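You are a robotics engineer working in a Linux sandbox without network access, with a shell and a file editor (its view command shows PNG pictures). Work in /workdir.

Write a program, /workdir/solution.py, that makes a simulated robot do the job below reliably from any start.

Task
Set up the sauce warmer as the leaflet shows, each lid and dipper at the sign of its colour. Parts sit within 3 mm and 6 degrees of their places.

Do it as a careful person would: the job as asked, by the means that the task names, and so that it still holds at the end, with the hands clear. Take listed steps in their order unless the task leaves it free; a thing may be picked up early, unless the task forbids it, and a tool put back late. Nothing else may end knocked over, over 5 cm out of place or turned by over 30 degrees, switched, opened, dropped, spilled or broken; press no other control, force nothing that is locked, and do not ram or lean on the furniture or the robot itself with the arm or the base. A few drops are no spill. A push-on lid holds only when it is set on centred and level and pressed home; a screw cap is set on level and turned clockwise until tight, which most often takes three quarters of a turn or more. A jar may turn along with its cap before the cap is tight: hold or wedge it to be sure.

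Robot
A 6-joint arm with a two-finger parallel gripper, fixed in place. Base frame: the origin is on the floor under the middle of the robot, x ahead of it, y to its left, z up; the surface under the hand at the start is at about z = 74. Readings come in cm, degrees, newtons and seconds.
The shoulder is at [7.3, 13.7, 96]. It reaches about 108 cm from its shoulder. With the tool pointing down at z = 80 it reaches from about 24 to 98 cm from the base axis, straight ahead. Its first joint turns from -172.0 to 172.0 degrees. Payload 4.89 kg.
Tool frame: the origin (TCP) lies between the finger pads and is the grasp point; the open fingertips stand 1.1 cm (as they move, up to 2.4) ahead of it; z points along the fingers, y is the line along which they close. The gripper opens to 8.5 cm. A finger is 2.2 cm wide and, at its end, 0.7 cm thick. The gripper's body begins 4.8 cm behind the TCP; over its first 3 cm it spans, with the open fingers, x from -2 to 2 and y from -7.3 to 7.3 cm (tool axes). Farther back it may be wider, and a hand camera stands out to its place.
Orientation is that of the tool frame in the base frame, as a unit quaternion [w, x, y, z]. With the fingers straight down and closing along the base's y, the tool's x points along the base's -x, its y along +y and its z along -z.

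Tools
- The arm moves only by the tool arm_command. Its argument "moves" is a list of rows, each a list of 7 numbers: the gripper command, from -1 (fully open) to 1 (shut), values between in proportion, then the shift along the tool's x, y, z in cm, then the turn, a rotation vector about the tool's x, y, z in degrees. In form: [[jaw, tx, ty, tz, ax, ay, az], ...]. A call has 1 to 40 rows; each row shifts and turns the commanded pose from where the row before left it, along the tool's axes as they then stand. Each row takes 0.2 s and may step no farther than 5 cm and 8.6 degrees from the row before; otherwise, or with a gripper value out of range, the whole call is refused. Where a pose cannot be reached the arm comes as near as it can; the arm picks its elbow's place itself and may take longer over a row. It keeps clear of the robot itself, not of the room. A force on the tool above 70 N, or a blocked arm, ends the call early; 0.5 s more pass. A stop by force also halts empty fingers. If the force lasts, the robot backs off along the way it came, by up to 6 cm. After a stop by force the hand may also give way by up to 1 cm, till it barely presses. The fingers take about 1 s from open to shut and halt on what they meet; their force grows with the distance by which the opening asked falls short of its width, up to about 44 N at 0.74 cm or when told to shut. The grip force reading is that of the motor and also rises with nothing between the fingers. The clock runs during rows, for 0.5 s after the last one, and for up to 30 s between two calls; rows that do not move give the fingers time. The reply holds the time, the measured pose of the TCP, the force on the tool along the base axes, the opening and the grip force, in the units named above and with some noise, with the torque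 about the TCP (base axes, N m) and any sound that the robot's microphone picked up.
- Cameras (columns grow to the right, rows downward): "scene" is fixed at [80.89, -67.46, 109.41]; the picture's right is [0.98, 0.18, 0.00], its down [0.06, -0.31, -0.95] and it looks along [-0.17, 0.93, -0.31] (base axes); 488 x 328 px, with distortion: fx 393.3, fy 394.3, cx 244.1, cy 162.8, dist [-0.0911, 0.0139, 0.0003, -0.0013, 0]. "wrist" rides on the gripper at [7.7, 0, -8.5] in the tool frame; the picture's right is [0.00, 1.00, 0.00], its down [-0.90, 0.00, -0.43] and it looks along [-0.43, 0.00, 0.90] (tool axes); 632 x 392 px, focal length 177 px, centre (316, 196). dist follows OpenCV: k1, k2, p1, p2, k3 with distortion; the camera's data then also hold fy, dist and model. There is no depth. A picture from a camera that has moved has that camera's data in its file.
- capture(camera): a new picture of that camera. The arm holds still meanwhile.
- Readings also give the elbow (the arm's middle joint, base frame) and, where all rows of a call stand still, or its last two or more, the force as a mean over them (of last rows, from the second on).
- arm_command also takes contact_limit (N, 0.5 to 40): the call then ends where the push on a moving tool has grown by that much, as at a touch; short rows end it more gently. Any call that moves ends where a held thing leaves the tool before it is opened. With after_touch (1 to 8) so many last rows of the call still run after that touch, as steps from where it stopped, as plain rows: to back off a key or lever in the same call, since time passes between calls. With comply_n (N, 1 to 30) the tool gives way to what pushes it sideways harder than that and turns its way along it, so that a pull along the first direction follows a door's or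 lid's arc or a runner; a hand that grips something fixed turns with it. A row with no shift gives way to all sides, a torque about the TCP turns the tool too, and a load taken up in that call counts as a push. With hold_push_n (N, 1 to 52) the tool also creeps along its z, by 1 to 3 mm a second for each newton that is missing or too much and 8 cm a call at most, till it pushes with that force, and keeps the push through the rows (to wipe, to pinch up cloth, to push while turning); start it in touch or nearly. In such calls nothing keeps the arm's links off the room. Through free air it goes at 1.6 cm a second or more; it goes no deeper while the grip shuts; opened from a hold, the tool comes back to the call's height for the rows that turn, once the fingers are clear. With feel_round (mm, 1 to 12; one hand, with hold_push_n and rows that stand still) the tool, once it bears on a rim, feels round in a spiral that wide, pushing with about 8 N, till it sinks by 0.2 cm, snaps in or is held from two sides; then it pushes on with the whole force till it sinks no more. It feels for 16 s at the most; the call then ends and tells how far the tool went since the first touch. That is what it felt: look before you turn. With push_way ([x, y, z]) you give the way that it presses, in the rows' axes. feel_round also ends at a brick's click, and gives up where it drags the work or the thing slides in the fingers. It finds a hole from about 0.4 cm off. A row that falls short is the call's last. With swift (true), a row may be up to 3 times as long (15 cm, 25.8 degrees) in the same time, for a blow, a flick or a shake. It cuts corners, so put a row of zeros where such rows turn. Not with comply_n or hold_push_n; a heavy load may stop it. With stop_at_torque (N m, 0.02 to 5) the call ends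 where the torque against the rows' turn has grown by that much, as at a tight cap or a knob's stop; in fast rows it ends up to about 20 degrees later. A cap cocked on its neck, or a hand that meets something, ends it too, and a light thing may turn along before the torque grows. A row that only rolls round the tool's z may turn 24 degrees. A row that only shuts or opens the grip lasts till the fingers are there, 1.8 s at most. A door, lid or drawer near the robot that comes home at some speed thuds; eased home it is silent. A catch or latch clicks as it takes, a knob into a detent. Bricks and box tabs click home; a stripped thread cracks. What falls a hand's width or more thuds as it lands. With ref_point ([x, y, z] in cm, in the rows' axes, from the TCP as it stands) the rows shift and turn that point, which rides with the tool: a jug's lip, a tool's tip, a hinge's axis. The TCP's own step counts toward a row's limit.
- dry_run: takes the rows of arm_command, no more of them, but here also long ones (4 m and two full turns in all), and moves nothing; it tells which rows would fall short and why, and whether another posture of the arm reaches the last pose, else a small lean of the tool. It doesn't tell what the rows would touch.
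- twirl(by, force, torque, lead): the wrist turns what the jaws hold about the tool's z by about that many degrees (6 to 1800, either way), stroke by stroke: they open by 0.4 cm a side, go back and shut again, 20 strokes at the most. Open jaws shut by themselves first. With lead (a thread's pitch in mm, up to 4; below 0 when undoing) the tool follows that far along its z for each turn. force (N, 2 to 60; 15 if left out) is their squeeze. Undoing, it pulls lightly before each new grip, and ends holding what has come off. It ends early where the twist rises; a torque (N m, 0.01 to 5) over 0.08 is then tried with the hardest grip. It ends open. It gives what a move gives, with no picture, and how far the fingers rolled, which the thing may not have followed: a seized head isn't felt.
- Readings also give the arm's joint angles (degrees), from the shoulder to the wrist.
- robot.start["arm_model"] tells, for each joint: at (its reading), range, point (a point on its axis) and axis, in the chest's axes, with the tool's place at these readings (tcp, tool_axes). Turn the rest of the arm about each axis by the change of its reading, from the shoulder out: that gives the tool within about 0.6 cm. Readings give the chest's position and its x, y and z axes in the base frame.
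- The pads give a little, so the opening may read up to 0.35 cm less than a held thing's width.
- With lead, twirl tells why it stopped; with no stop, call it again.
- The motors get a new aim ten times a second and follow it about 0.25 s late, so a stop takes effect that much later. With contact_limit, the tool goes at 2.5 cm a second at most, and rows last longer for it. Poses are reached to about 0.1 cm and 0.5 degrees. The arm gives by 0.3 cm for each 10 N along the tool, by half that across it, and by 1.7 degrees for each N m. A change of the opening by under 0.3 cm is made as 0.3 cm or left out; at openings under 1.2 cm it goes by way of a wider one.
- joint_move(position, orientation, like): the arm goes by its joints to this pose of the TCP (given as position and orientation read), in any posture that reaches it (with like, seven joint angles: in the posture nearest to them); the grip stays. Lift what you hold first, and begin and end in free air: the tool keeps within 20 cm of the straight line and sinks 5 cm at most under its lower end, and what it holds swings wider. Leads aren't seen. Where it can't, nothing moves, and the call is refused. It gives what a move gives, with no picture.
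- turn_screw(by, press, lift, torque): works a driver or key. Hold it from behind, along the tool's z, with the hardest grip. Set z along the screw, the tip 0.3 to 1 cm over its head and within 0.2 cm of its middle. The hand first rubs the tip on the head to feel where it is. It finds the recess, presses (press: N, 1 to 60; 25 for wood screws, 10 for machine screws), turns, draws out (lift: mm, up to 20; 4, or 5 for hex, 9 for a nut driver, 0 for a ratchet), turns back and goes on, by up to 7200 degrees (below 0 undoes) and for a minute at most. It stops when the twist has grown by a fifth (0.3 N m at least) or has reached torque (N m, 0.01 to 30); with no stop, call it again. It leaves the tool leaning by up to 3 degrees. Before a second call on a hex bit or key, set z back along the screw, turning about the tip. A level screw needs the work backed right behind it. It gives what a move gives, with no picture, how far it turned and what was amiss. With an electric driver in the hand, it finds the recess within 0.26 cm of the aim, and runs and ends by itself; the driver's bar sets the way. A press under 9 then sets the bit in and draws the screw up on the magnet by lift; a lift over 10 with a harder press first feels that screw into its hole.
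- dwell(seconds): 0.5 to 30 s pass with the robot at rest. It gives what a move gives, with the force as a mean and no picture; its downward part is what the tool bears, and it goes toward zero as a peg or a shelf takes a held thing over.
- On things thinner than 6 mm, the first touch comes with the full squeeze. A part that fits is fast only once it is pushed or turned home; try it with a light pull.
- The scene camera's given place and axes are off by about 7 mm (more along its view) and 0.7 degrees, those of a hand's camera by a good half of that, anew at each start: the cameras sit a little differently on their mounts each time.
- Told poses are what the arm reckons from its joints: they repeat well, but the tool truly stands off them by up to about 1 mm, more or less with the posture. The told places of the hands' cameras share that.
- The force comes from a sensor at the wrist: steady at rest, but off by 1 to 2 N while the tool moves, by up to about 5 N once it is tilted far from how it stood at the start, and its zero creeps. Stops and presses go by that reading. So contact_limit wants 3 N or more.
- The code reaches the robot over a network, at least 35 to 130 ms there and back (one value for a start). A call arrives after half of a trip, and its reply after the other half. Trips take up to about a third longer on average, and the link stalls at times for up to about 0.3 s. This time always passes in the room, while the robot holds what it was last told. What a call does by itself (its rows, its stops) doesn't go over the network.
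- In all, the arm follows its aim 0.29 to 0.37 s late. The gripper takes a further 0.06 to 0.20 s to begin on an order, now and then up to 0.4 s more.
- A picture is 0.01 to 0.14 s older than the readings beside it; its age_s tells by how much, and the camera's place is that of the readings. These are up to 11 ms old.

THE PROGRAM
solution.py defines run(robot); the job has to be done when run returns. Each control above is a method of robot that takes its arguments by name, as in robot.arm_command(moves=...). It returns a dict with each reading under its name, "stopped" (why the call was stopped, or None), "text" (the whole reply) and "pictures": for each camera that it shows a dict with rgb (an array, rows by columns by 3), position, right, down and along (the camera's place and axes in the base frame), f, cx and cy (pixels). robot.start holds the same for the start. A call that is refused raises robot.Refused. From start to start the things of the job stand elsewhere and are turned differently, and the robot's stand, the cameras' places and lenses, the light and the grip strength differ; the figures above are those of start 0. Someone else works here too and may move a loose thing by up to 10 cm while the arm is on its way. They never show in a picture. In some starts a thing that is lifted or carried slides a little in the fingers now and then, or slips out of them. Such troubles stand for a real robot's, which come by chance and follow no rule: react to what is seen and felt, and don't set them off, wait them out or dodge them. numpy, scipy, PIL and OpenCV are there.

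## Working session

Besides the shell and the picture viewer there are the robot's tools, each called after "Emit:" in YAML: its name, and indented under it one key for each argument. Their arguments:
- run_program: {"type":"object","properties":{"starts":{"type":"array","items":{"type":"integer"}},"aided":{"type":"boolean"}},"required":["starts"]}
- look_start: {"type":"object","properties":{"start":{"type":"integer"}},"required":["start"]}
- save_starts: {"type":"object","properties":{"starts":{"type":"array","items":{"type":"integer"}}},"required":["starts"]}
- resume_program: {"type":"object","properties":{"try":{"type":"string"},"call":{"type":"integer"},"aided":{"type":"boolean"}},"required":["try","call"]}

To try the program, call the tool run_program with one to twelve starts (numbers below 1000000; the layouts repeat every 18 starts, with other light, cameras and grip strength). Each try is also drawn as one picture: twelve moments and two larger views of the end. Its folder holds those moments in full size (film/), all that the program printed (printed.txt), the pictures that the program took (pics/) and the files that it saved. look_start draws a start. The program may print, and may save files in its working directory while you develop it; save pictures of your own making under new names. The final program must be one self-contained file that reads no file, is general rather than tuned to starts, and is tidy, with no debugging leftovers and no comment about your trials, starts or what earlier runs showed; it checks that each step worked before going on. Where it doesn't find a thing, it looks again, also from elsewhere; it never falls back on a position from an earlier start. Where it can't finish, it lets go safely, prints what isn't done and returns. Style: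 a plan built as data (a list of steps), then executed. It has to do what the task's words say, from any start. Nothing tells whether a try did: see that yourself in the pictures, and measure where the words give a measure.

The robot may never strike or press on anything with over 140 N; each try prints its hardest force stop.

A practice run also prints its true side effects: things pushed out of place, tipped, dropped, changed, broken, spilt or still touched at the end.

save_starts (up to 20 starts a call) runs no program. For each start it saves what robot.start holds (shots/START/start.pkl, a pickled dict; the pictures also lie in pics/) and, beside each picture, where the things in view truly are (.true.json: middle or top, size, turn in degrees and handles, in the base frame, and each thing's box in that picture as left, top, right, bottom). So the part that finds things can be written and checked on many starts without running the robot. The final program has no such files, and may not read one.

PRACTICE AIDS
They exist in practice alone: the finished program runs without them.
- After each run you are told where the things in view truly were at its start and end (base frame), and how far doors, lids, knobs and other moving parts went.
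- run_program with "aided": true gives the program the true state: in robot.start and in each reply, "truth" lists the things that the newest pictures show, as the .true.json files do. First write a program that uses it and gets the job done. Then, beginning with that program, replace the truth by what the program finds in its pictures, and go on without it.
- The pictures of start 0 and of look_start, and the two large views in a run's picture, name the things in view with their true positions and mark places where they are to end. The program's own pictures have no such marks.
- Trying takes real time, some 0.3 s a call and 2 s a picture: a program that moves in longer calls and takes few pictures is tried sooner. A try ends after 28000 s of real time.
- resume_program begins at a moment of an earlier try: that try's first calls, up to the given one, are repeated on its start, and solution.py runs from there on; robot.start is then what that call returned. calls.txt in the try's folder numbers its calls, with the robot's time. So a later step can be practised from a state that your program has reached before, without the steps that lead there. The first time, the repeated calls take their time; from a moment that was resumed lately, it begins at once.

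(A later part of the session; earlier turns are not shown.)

View /workdir/runs/032_start0/film.png

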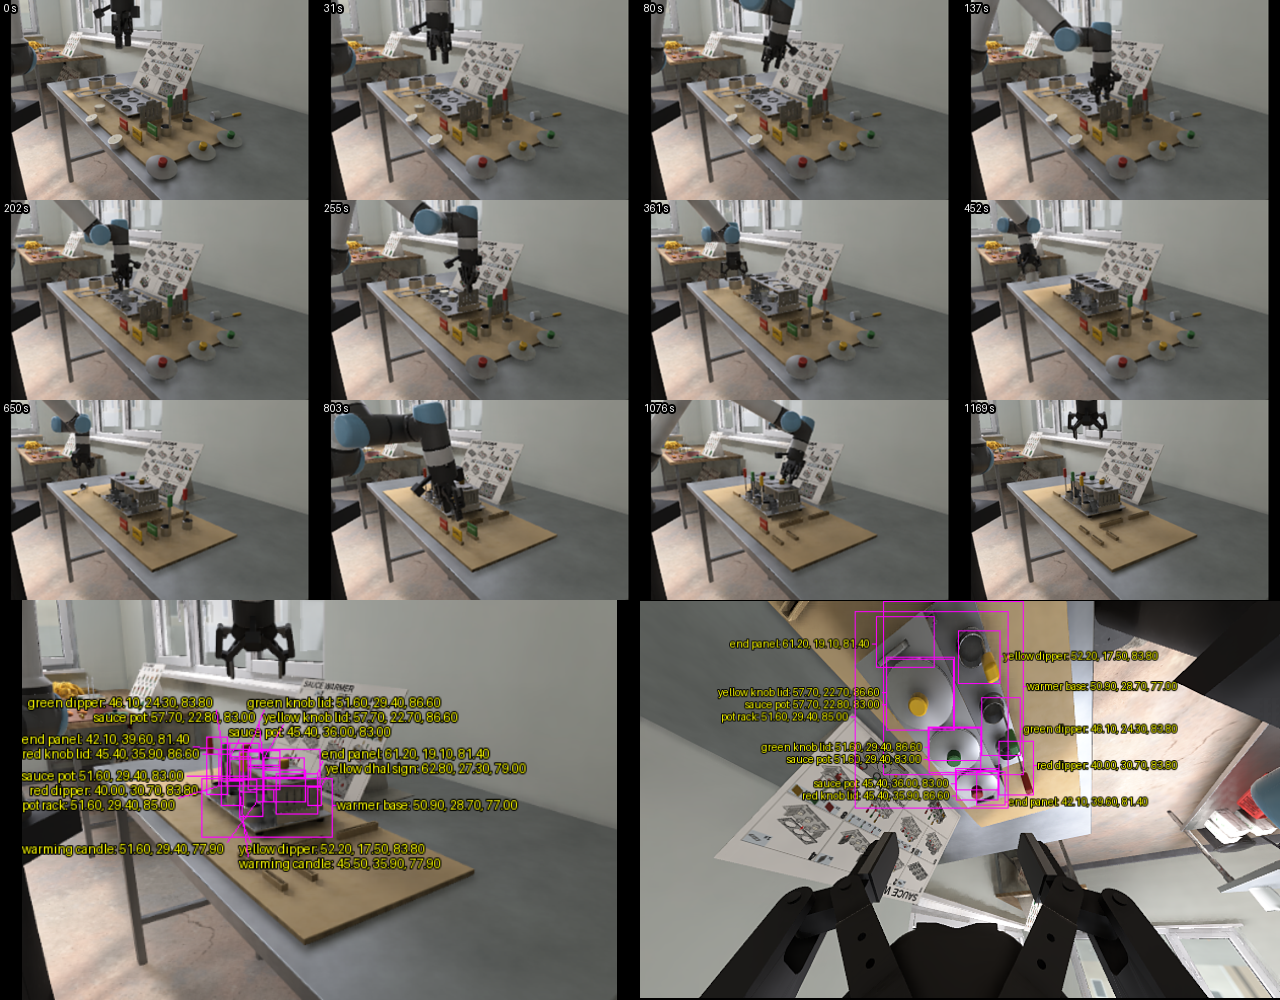

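```bash
cd /workdir; ls src; wc -l src/*.py; cat build.sh
```

```text
a_geometry.py
b_parts.py
c_gripper.py
d_vision.py
e_search.py
f_arm.py
g_world.py
h_scout.py
m_worker.py
p_plan.py
r_run.py
t_survey.py
x_debug.py
y_exp.py
   236 src/a_geometry.py
   281 src/b_parts.py
    53 src/c_gripper.py
   152 src/d_vision.py
   260 src/e_search.py
   131 src/f_arm.py
   303 src/g_world.py
   195 src/h_scout.py
   268 src/m_worker.py
    31 src/p_plan.py
    11 src/r_run.py
    28 src/t_survey.py
   115 src/x_debug.py
    15 src/y_exp.py
  2079 total
#!/bin/bash
# build.sh [extra files]: concatenates src/[a-s]_*.py and the extras into solution.py
cd /workdir; cat src/[a-s]_*.py "$@" > solution.py; python3 -m py_compile solution.py && wc -l solution.py
```

```bash
cd /workdir; cat src/a_geometry.py src/b_parts.py
```

```text
"""Sets up the sauce warmer as its leaflet shows.

Every part is found by fitting a model of its edges to pictures of the hand camera. A grasp is
chosen that is clear of all other things both where the part lies and where it goes. The part is
looked at again in the hand, lowered into its seat by touch, and checked there.

Units are cm, degrees and newtons. A pose is a 4 x 4 matrix, in the robot's base frame unless
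its name or comment says otherwise.
"""
import collections
import contextlib
import dataclasses
import functools
import itertools
from dataclasses import dataclass, field

import cv2
import numpy as np
from scipy import ndimage
from scipy.spatial.transform import Rotation


# ---------------------------------------------------------------------------------- geometry

X, Y, Z = np.eye(3)


def shift(*offset):
    pose = np.eye(4)
    pose[:3, 3] = np.ravel(offset)
    return pose


def spin(vector):
    """The turn about a vector by its length in degrees."""
    pose = np.eye(4)
    pose[:3, :3] = cv2.Rodrigues(np.radians(np.asarray(vector, float)))[0]
    return pose


def spin_of(pose):
    return Rotation.from_matrix(pose[:3, :3]).as_rotvec(degrees=True)


def inverse(pose):
    return np.linalg.inv(pose)


def moved(pose, points):
    return np.asarray(points) @ pose[:3, :3].T + pose[:3, 3]


def norm(vectors):
    return np.linalg.norm(vectors, axis=-1)


def unit(vectors):
    return vectors / np.maximum(norm(vectors), 1e-9)[..., None]


def cross(a, b):
    """The cross product of two single vectors (much quicker than numpy's for these)."""
    return np.array([a[1] * b[2] - a[2] * b[1], a[2] * b[0] - a[0] * b[2], a[0] * b[1] - a[1] * b[0]])


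def angle_between(a, b):
    return np.degrees(np.arccos(np.clip(unit(a) @ unit(b), -1, 1)))


def swing(a, b):
    """The shortest turn that takes direction a to direction b, as a vector."""
    return unit(cross(a, b)) * angle_between(a, b)


def nudged(pose, offset=(0, 0, 0), turn=(0, 0, 0), about=None):
    """The pose turned about a point (its own origin if none) and shifted, along the base axes."""
    about = pose[:3, 3] if about is None else about
    return shift(about + offset) @ spin(turn) @ shift(-about) @ pose


def heading(pose):
    return np.degrees(np.arctan2(pose[1, 0], pose[0, 0]))


def wrapped(degrees):
    return (degrees + 180) % 360 - 180


def gap(pose, goal):
    """How far two poses lie apart, in cm and in degrees."""
    return norm(pose[:3, 3] - goal[:3, 3]), norm(spin_of(inverse(pose) @ goal))


def spaced(a, b, step):
    """Points about one step apart along a line, without its ends."""
    a, b = np.asarray(a, float), np.asarray(b, float)
    count = max(1, round(float(norm(b - a)) / step))
    return a + np.outer((np.arange(count) + 0.5) / count, b - a)


def ring(count):
    """Level directions, evenly spread."""
    angles = np.linspace(0, 2 * np.pi, count, endpoint=False)
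    return np.c_[np.cos(angles), np.sin(angles), 0 * angles]


class Shape:
    """Boxes and upright cylinders with cuts through them, and the edges and colours they show."""

    def __init__(self, step=0.35):
        self.step = step
        self.solids, self.cuts = [], []     # rows of: middle, half size, whether round
        self.drums = []                     # round walls, whose outline moves with the view
        self.points, self.tangents = np.zeros((0, 3)), np.zeros((0, 3))
        self.facing = np.zeros((0, 3))      # the side from which alone an edge shows, if any
        self.patches = {}                   # colour: points on the surface

    def edge(self, points, tangents, facing):
        self.points = np.vstack([self.points, points])
        self.tangents = np.vstack([self.tangents, np.broadcast_to(tangents, points.shape)])
        self.facing = np.vstack([self.facing, np.broadcast_to(facing, points.shape)])

    def line(self, *corners, facing=0):
        for a, b in itertools.pairwise(np.array(corners, float)):
            self.edge(spaced(a, b, self.step), unit(b - a), facing)

    def rectangle(self, x, y, length, width, z, facing=0):
        self.line(*[(x + i * length / 2, y + j * width / 2, z)
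                    for i, j in ((1, 1), (-1, 1), (-1, -1), (1, -1), (1, 1))], facing=facing)

    def circle(self, x, y, radius, z, facing=0):
        out = ring(4 * round(1.6 * radius / self.step))
        self.edge(out * radius + (x, y, z), np.cross(Z, out), facing)

    def box(self, x, y, length, width, low, high, edges="", cut=False):
        (self.cuts if cut else self.solids).append(
            (x, y, (low + high) / 2, length / 2, width / 2, (high - low) / 2 + 0.01 * cut, 0))
        for z, facing in self.levels(low, high, edges):
            self.rectangle(x, y, length, width, z, facing)
        if "side" in edges:
            for i, j in itertools.product((-length / 2, length / 2), (-width / 2, width / 2)):
                self.line((x + i, y + j, low), (x + i, y + j, high))

    def cylinder(self, x, y, radius, low, high, edges="", cut=False):
        (self.cuts if cut else self.solids).append(
            (x, y, (low + high) / 2, radius, radius, (high - low) / 2 + 0.01 * cut, 1))
        for z, facing in self.levels(low, high, edges):
            self.circle(x, y, radius, z, facing)
        if "side" in edges:
            self.drums.append((spaced((x, y, low), (x, y, high), self.step), radius))

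    @staticmethod
    def levels(low, high, edges):
        """A sheet shows only the outline of the face that is turned to the eye."""
        named = {"top": [(high, 0)], "foot": [(low, 0)], "sheet": [(high, Z), (low, -Z)]}
        return [level for name in edges.split() for level in named.get(name, [])]

    def paint(self, colour, points):
        self.patches[colour] = np.vstack([self.patches.get(colour, np.zeros((0, 3))), points])

    def edges_from(self, eye):
        """Points and tangents of all edges, hidden or not, for an eye in the shape's frame."""
        shown = ((eye - self.points) * self.facing).sum(1) >= 0
        points, tangents = [self.points[shown]], [self.tangents[shown]]
        for axis, radius in self.drums:
            to_eye = (eye - axis[0]) * (1, 1, 0)
            cos = radius / max(norm(to_eye), 1e-6)
            if cos < 0.9:
                for side in (-1, 1):
                    out = cos * unit(to_eye) + side * np.sqrt(1 - cos ** 2) * np.cross(Z, unit(to_eye))
                    points.append(axis + radius * out)
                    tangents.append(np.tile(Z, (len(axis), 1)))
        return np.vstack(points), np.vstack(tangents)

    @staticmethod
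    def crossings(bodies, starts, ways):
        """How far along each ray it enters and leaves each body."""
        bodies = np.array(bodies)
        at, ways = starts[:, None] - bodies[:, :3], np.where(abs(ways) < 1e-7, 1e-7, ways)[:, None]
        half, is_round = bodies[:, 3:6] * np.sign(ways), bodies[:, 6] > 0
        near, far = (-half - at) / ways, (half - at) / ways
        enter, leave = near.max(-1), far.min(-1)
        a, b = (ways[..., :2] ** 2).sum(-1), (at * ways)[..., :2].sum(-1)
        root = np.sqrt(np.maximum(b * b - a * ((at[..., :2] ** 2).sum(-1) - bodies[:, 3] ** 2), 0))
        return (np.where(is_round, np.maximum(enter, (-b - root) / a), enter),
                np.where(is_round, np.minimum(leave, (-b + root) / a), leave))

    def hides(self, points, eye):
        """Which points the shape hides from an eye, all in the shape's frame."""
        ways = unit(eye - points)
        enter, leave = self.crossings(self.solids, points, ways)
        enter = np.maximum(enter, 0)
        blocked = (leave - enter > 0.06) & (enter < norm(eye - points)[:, None])
        if self.cuts:
            cut_in, cut_out = self.crossings(self.cuts, points, ways)
            blocked &= ~((cut_in[:, None] < enter[..., None] + 0.05)
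                         & (cut_out[:, None] > leave[..., None] - 0.05)).any(-1)
        return blocked.any(-1)

    def distance(self, points):
        """How far points in the shape's frame lie outside it (negative inside)."""
        def nearest(bodies, bore):
            bodies = np.array(bodies)
            at, is_round = points[:, None] - bodies[:, :3], bodies[:, 6] > 0
            x, y, z = np.moveaxis(abs(at) - bodies[:, 3:6], -1, 0)
            x = np.where(is_round, np.hypot(at[..., 0], at[..., 1]) - bodies[:, 3], x)
            over = np.stack([x, np.where(is_round, -np.inf, y), z - bore * is_round])
            return (np.sqrt((np.maximum(over, 0) ** 2).sum(0)) + np.minimum(over.max(0), 0)).min(1)
        outside = nearest(self.solids, 0)
        return np.maximum(outside, -nearest(self.cuts, 2.0)) if self.cuts else outside

    def outline(self):
        """Points along the rims of all its solids, about 1 cm apart."""
        rims = Shape(step=1.0)
        for x, y, z, a, b, c, is_round in self.solids:
            if is_round:
                rims.cylinder(x, y, a, z - c, z + c, "top foot")
            else:
                rims.box(x, y, 2 * a, 2 * b, z - c, z + c, "top side foot")
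        return rims.points

    def bounds(self):
        solids = np.array(self.solids)
        return (solids[:, :3] - solids[:, 3:6]).min(0), (solids[:, :3] + solids[:, 3:6]).max(0)

    def middle(self):
        return np.mean(self.bounds, axis=0)

    def radius(self):
        return norm(self.bounds[1] - self.middle)


# ------------------------------------------------------------------------------------- parts
# A shape's origin is the middle of its foot. The base's x runs along it, its signs are at -y.

TABLE_HEIGHT = 74.0
BOARD_SIZE = np.array([88.0, 34.0])
BOARD_THICKNESS = 1.0
COLOURS = ("red", "green", "yellow")
PITCH = 9.0                                  # between the three places of the warmer
DECK = 1.8                                   # height of the base's deck
CANDLE_Y, DIPPER_Y, SIGN_Y = -1.0, 6.4, -7.84
PANEL_X, PANEL_HEIGHT, SIGN_HEIGHT = 14.0, 8.0, 4.38
PLATE_THICKNESS, RIM_THICKNESS, POT_HEIGHT, LID_PLUG = 0.5, 0.3, 5.2, 0.5


def either_way(*values):
    return sorted({sign * value for value in values for sign in (-1, 1)})


def board_shape():
    shape = Shape(step=1.5)
    shape.box(0, 0, *BOARD_SIZE, -BOARD_THICKNESS, 0, "top")
    shape.paint("wood", [(x, y, 0) for x in range(-43, 44, 2) for y in range(-16, 17, 4)])
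    shape.paint("grey", [(x, y, 0) for x in range(-48, 49, 2) for y in range(-18, 19, 4)
                         if abs(x) > 44 or abs(y) > 17])
    return shape


def leaflet_shape():
    shape = Shape(step=0.7)
    shape.box(0, 14.85, 42.0, 29.7, -0.3, 0, "top")
    shape.paint("white", [(x, y, 0) for x in np.linspace(-20, 20, 21) for y in (0.5, 1.5)]
                + [(x, y, 0) for x in either_way(17, 19, 20.5) for y in (3, 5, 7)])
    return shape


def base_shape():
    shape = Shape(step=0.5)
    shape.box(0, 0, 29.87, 17.47, 0, DECK, "top")
    for x in (-PITCH, 0, PITCH):
        for y, inner, top in ((CANDLE_Y, 2.29, 2.4), (DIPPER_Y, 1.89, 2.95)):
            shape.cylinder(x, y, inner + 0.3, DECK, top, "top foot")
            shape.cylinder(x, y, inner, DECK, top, "foot", cut=True)
            shape.circle(x, y, inner, top - 0.09)
        shape.box(x, SIGN_Y, 5.92, 1.21, DECK, 2.96, "top side foot")
        shape.box(x, SIGN_Y, 5.34, 0.6, DECK, 2.96, cut=True)
        shape.rectangle(x, SIGN_Y, 5.32, 0.57, 2.8)
    for x in (-PANEL_X, PANEL_X):
        shape.box(x, CANDLE_Y, 1.19, 9.68, DECK, 3.97, "top side foot")
        shape.box(x, CANDLE_Y, 0.64, 9.16, DECK, 3.97, cut=True)
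        shape.rectangle(x, CANDLE_Y, 0.62, 9.14, 3.8)
    shape.paint("grey", [(x, y, DECK) for x in (-13, -4.5, 4.5, 13) for y in (-6.5, -3, 2, 5, 8)])
    return shape


def candle_shape():
    shape = Shape(step=0.25)
    shape.cylinder(0, 0, 2.19, 0, 2.18, "top side foot")
    shape.circle(0, 0, 2.0, 2.18)
    shape.paint("white", np.vstack([ring(8) * 1.6, ring(4) * 0.7]) + (0, 0, 2.17))
    return shape


def panel_shape(faces=True):
    """Without its faces, only its corners: all that tells its pose when it is seen edge on."""
    shape = Shape(step=0.3)
    shape.box(0, 0, 0.47, 8.94, 0, PANEL_HEIGHT - 0.02)
    shape.box(0, 0, 0.47, 3.96, PANEL_HEIGHT - 0.02, 8.95)
    shape.box(0, 0, 0.47, 3.44, 8.95, 9.19)
    corners = [(4.47, 0), (4.47, 7.98), (1.98, 7.98), (1.72, 9.19)]
    corners += [(-y, z) for y, z in corners[::-1]]
    for y, z in corners:
        shape.edge(np.array([(x, y, z) for x in (-0.1, 0, 0.1)]), X, 0)
    for side in (-1, 1) if faces else ():
        x = 0.23 * side
        shape.line(*[(x, y, z) for y, z in corners + corners[:1]])
        for y in either_way(0.8, 2.4):
            shape.line((x, y - 0.19, 2.84), (x, y - 0.19, 6.34), (x, y + 0.19, 6.34),
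                       (x, y + 0.19, 2.84), (x, y - 0.19, 2.84), facing=side * X)
    shape.paint("grey", [(0, y, 8.0) for y in either_way(2.6, 3.3, 4)] + [(0, y, 9.1) for y in (-1.3, 0, 1.3)])
    return shape


def plate_shape():
    shape = Shape(step=0.45)
    shape.box(0, 0, 30.46, 9.43, 0, PLATE_THICKNESS, "sheet")
    for x in (-PITCH, 0, PITCH):
        shape.cylinder(x, 0, 3.7, 0, PLATE_THICKNESS, "sheet", cut=True)
    for x in (-PANEL_X, PANEL_X):
        shape.box(x, 0, 0.65, 4.19, 0, PLATE_THICKNESS, "sheet", cut=True)
    shape.paint("grey", [(x, y, PLATE_THICKNESS) for x in (-13, -4.5, 4.5, 13) for y in (-3.5, 3.5)])
    return shape


def pot_shape():
    shape = Shape(step=0.3)
    shape.cylinder(0, 0, 4.17, POT_HEIGHT - RIM_THICKNESS, POT_HEIGHT - 0.02, "sheet")
    shape.cylinder(0, 0, 3.58, 0, POT_HEIGHT - RIM_THICKNESS, "side")
    shape.cylinder(0, 0, 3.43, 0.15, POT_HEIGHT - 0.02, "top foot", cut=True)
    shape.circle(0, 0, 3.58, 0, facing=-Z)
    shape.paint("grey", np.vstack([ring(12) * 3.8, ring(4) * 2]) + (0, 0, POT_HEIGHT - 0.05))
    return shape


def lid_shape(colour):
    shape = Shape(step=0.25)
    shape.cylinder(0, 0, 3.25, 0, LID_PLUG)
    shape.cylinder(0, 0, 4.1, LID_PLUG, 0.8, "sheet")
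    shape.cylinder(0, 0, 1.06, 0.8, 3.1, "top side foot")
    shape.paint(colour, [(x, y, z) for x, y, _ in ring(4) * 0.6 for z in (1.5, 2.7)])
    shape.paint("grey", ring(12) * 3.5 + (0, 0, 0.8))
    return shape


def dipper_shape(colour):
    """The stem stands on the cup's +y side."""
    shape = Shape(step=0.25)
    shape.cylinder(0, 0, 1.78, 0, 3.0, "top side")
    shape.cylinder(0, 0, 1.62, 0.15, 3.0, cut=True)
    shape.circle(0, 0, 1.78, 0, facing=-Z)
    shape.box(0, 1.5, 0.98, 0.22, 3.05, 10.0, "side")
    shape.box(0, 1.5, 1.48, 1.06, 10.08, 13.92, "top side foot")
    shape.paint(colour, [(x, 1.5, z) for x in (-0.35, 0.35) for z in (10.7, 11.6, 12.5, 13.4)])
    return shape


def sign_shape(colour):
    shape = Shape(step=0.25)
    shape.box(0, 0, 5.14, 0.47, 0, SIGN_HEIGHT, "top side foot")
    shape.paint(colour, [(x, 0, z) for x in (-2.2, -1.1, 0, 1.1, 2.2) for z in (4.0, 3.5, 1.6)])
    return shape


def blocks(*boxes):
    shape = Shape()
    for box in boxes:
        shape.box(*box)
    return shape


def table_shape():
    """The board, the table under it and the wall behind it, in the board's frame."""
    return blocks((0, 0, *BOARD_SIZE, -BOARD_THICKNESS, 0), (0, 20, 146, 79, -5, -BOARD_THICKNESS),
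                  (0, 62, 200, 8, -5, 80))


@dataclass(frozen=True, eq=False)
class Grasp:
    """A way to hold a part: the tool's pose in the part's frame."""
    tool: np.ndarray
    width: float
    cost: float
    sidle: float = 0.0              # the fingers come in from this far along the tool's x
    wedging: tuple = ()             # the tool's poses from closing the fingers on, if it then leans over
    grounded: bool = False          # the fingertips go down to what the part lies on
    rearing: bool = False           # the part is stood up on its foot before it is lifted
    profile: Shape = None           # what shows of the part in the fingers, if that is not its shape

    @property
    def first(self):
        """The tool's pose in which the fingers close."""
        return self.wedging[0] if self.wedging else self.tool

    @property
    def opening(self):
        return min(self.width + (0.95 if self.grounded else 1.2), FULL_OPENING)


def grasps(points, closings, width, leans, depths, cost=0.0, sidles=(0.0,), **traits):
    """Grasps from above, leaning about the closing line, with the tips some depth past a point."""
    result = []
    for point, closing, lean, sidle in itertools.product(points, closings, leans, sidles):
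        axes = np.eye(4)
        axes[:3, :3] = np.c_[cross(Z, closing), closing, -Z]
        result += [Grasp(shift(point) @ axes @ spin(lean * Y) @ shift(0, 0, depth - fingertip(width)),
                         width, cost + min(abs(lean), 75) / 50 + 0.7 * rank, sidle, **traits)
                   for rank, depth in enumerate(depths)]
    return result


def flat_grasps(height, closings, width, leans, **traits):
    """Grasps on the edges of a sheet that lies flat: the fingers' lowest corners are at its far face."""
    result = []
    for grasp in grasps([0 * X], closings, width, either_way(*leans), (0,), 2, grounded=True, **traits):
        down = unit(grasp.tool[:3, 2] * (1, 1, 0))
        corners = moved(grasp.tool, [(x, 0, fingertip(width)) for x in (-1.1, 1.1)])
        lowest = corners[(corners @ (down + 0.01 * Z)).argmax()]
        result.append(dataclasses.replace(grasp, tool=shift(0.1 * down + height * Z - lowest) @ grasp.tool))
    return result


def wedge_grasps():
    """The plate is too wide for the fingers, and too heavy to stay level when pinched off its middle.

    So a bridge between its holes is pinched and raised and, while the far end still rests, the hand
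    leans over until one finger is under the bridge and the other on top.
    """
    result = []
    for side in (-1, 1):
        bridge = np.array([side * PITCH / 2, 0, PLATE_THICKNESS / 2])
        for grasp in grasps([bridge], (X, -X), 1.45, [0], (1.35,)):
            *path, tool = [nudged(shift(-0.5 * Z) @ grasp.tool, lift * Z, -lean * side * Y, bridge)
                           for lift, lean in ((2.0, 13), (2.7, 26), (2.7, 55), (0, 43))]
            result.append(dataclasses.replace(grasp, tool=tool, wedging=(grasp.tool, *path), grounded=True))
    return result


@dataclass(frozen=True, eq=False)
class Kind:
    name: str
    shape: Shape
    symmetry: int           # so many turns about its z leave it the same; 0 if it is round
    rests: tuple            # how it may stand: (turn, heights of its lowest point over the board)
    tumbles: tuple = ()     # the turns in which it may lie after a fall
    grasps: tuple = ()
    stand: Shape = None     # what holds it up at the start
    entry: float = 0.0      # how deep it goes into its seat
    drop: float = 0.0       # how far over its seat the fingers have to let it go
    play: float = 0.0       # how far off the middle of its seat it is sure to go in
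    steady: bool = True     # whether it can be left standing on the board

    def equivalents(self, pose):
        """The poses that are the same as one, for all that shows."""
        return [pose @ spin(turn * Z) for turn in range(0, 360, 360 // (self.symmetry or 24))]

    @property
    def falls(self):
        """The rests in which it may lie on the board or the table."""
        return tuple((turn, [height]) for turn in self.tumbles for height in (0, -BOARD_THICKNESS))

    def slants(self):
        """Turns in which it may lie or lean on other things after a fall."""
        tilts = range(5, 31, 5) if self.shape.radius > 10 else range(20, 180, 25)
        rolls = range(0, 360 // self.symmetry, 45) if self.symmetry else [0]
        leaning = [spin_of(spin(tilt * X) @ spin(roll * Z)) for tilt in tilts for roll in rolls]
        return [0 * X, *self.tumbles, *leaning] if self.tumbles else []


def make_kinds():
    on_board, on_table = (0 * X, [0.0]), (0 * X, [-BOARD_THICKNESS])

    def anywhere(tilt):
        return on_board, on_table, (tilt * X, [-BOARD_THICKNESS])
    rolled = [spin_of(spin((94.5 + 6.5 * np.cos(np.radians(roll))) * X) @ spin(roll * Z))
              for roll in range(0, 360, 40)]
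    both_x, both_y, edge_on = (X, -X), (Y, -Y), panel_shape(faces=False)
    kinds = [
        Kind("leaflet", leaflet_shape(), 1, ((60 * X, [-0.7]),), stand=blocks((0, 14, 41.6, 27, -15, -0.3))),
        Kind("base", base_shape(), 1, (on_board,)),
        Kind("plate", plate_shape(), 2, ((0 * X, [1.5]),), (0 * X,), wedge_grasps(),
             blocks(*[(x, 0, 0.6, 11, -1.5, 0) for x in either_way(PITCH / 2)]), entry=1.2, play=0.04),
        Kind("pot", pot_shape(), 0, anywhere(15), (180 * X, 97 * X),
             grasps([(0, 0, 5.05)], [Y], 8.3, either_way(0, 12, 24, 36), (0.8,), sidles=(-3, 3))
             + grasps([(0, 0, 2.0)], [Y], 7.16, either_way(*range(60, 181, 15)), (0.8,), cost=1),
             entry=4.9, drop=0.9, play=0.05),
        Kind("candle", candle_shape(), 0, anywhere(19), (180 * X, 90 * X),
             grasps([(0, 0, 1.75)], [Y], 4.38, either_way(0, 12, 24, 36, 48, 60), (0.8, 0.45))
             + grasps([(0, 0, 1.0)], [Y], 4.38, either_way(*range(75, 181, 15)), (0.6, 0), cost=1), entry=0.6),
        *(Kind(f"{colour} lid", lid_shape(colour), 0, anywhere(15), (141 * X, 180 * X),
               grasps([(0, 0, 2.4)], [Y], 2.2, either_way(0, 12, 24, 36, 48), (1.15, 0.7)), entry=0.5, play=0.1)
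          for colour in COLOURS),
        *(Kind(f"{colour} sign", sign_shape(colour), 2, (on_board,), (90 * X,),
               grasps([(0, 0, 3.4)], both_x, 5.2, either_way(*range(0, 100, 12)), (1.4, 0.9))
               + grasps(np.outer((0.8, 2.0, 3.2), Z), both_x, 5.2, either_way(*range(45, 181, 15)), (0.3,), cost=0.5)
               + flat_grasps(3.4, both_x, 5.2, (35, 48, 60, 90, 115)),
               blocks((0, 0, 6.1, 1.3, 0, 1.25)), entry=1.2)
          for colour in COLOURS),
        *(Kind(f"{colour} dipper", dipper_shape(colour), 1, (on_board, on_table), rolled,
               grasps([(0, 1.5, 12.2)], both_y, 1.2, either_way(0, 15, 30, 45, 60), (1.5,))
               + grasps([(0, 1.5, 12.2)], both_x, 1.6, either_way(0, 15, 30, 45, 60), (1.5,))
               + grasps([(0, 0, 1.8)], ring(24), 3.6, either_way(40, 50, 62, 75, 90, 105, 120), (0.6,)),
               entry=1.2)
          for colour in COLOURS),
        Kind("panel", panel_shape(), 2, (on_board,), (90 * Y,),
             grasps([(0, 0, 8.0)], both_x, 0.5, either_way(0, 15, 30, 45), (1.5,), profile=edge_on)
             + grasps([(0, y, 7.0) for y in either_way(2.8)], both_x, 0.5, either_way(*range(0, 61, 15)), (1.5,),
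                      cost=1, profile=edge_on)
             + flat_grasps(8.8, both_y, 3.96, (35, 45, 55), rearing=True),
             blocks((0, 0, 1.3, 9.9, 0, 1.6)), entry=2.2, steady=False)]
    return {kind.name: kind for kind in kinds}
```

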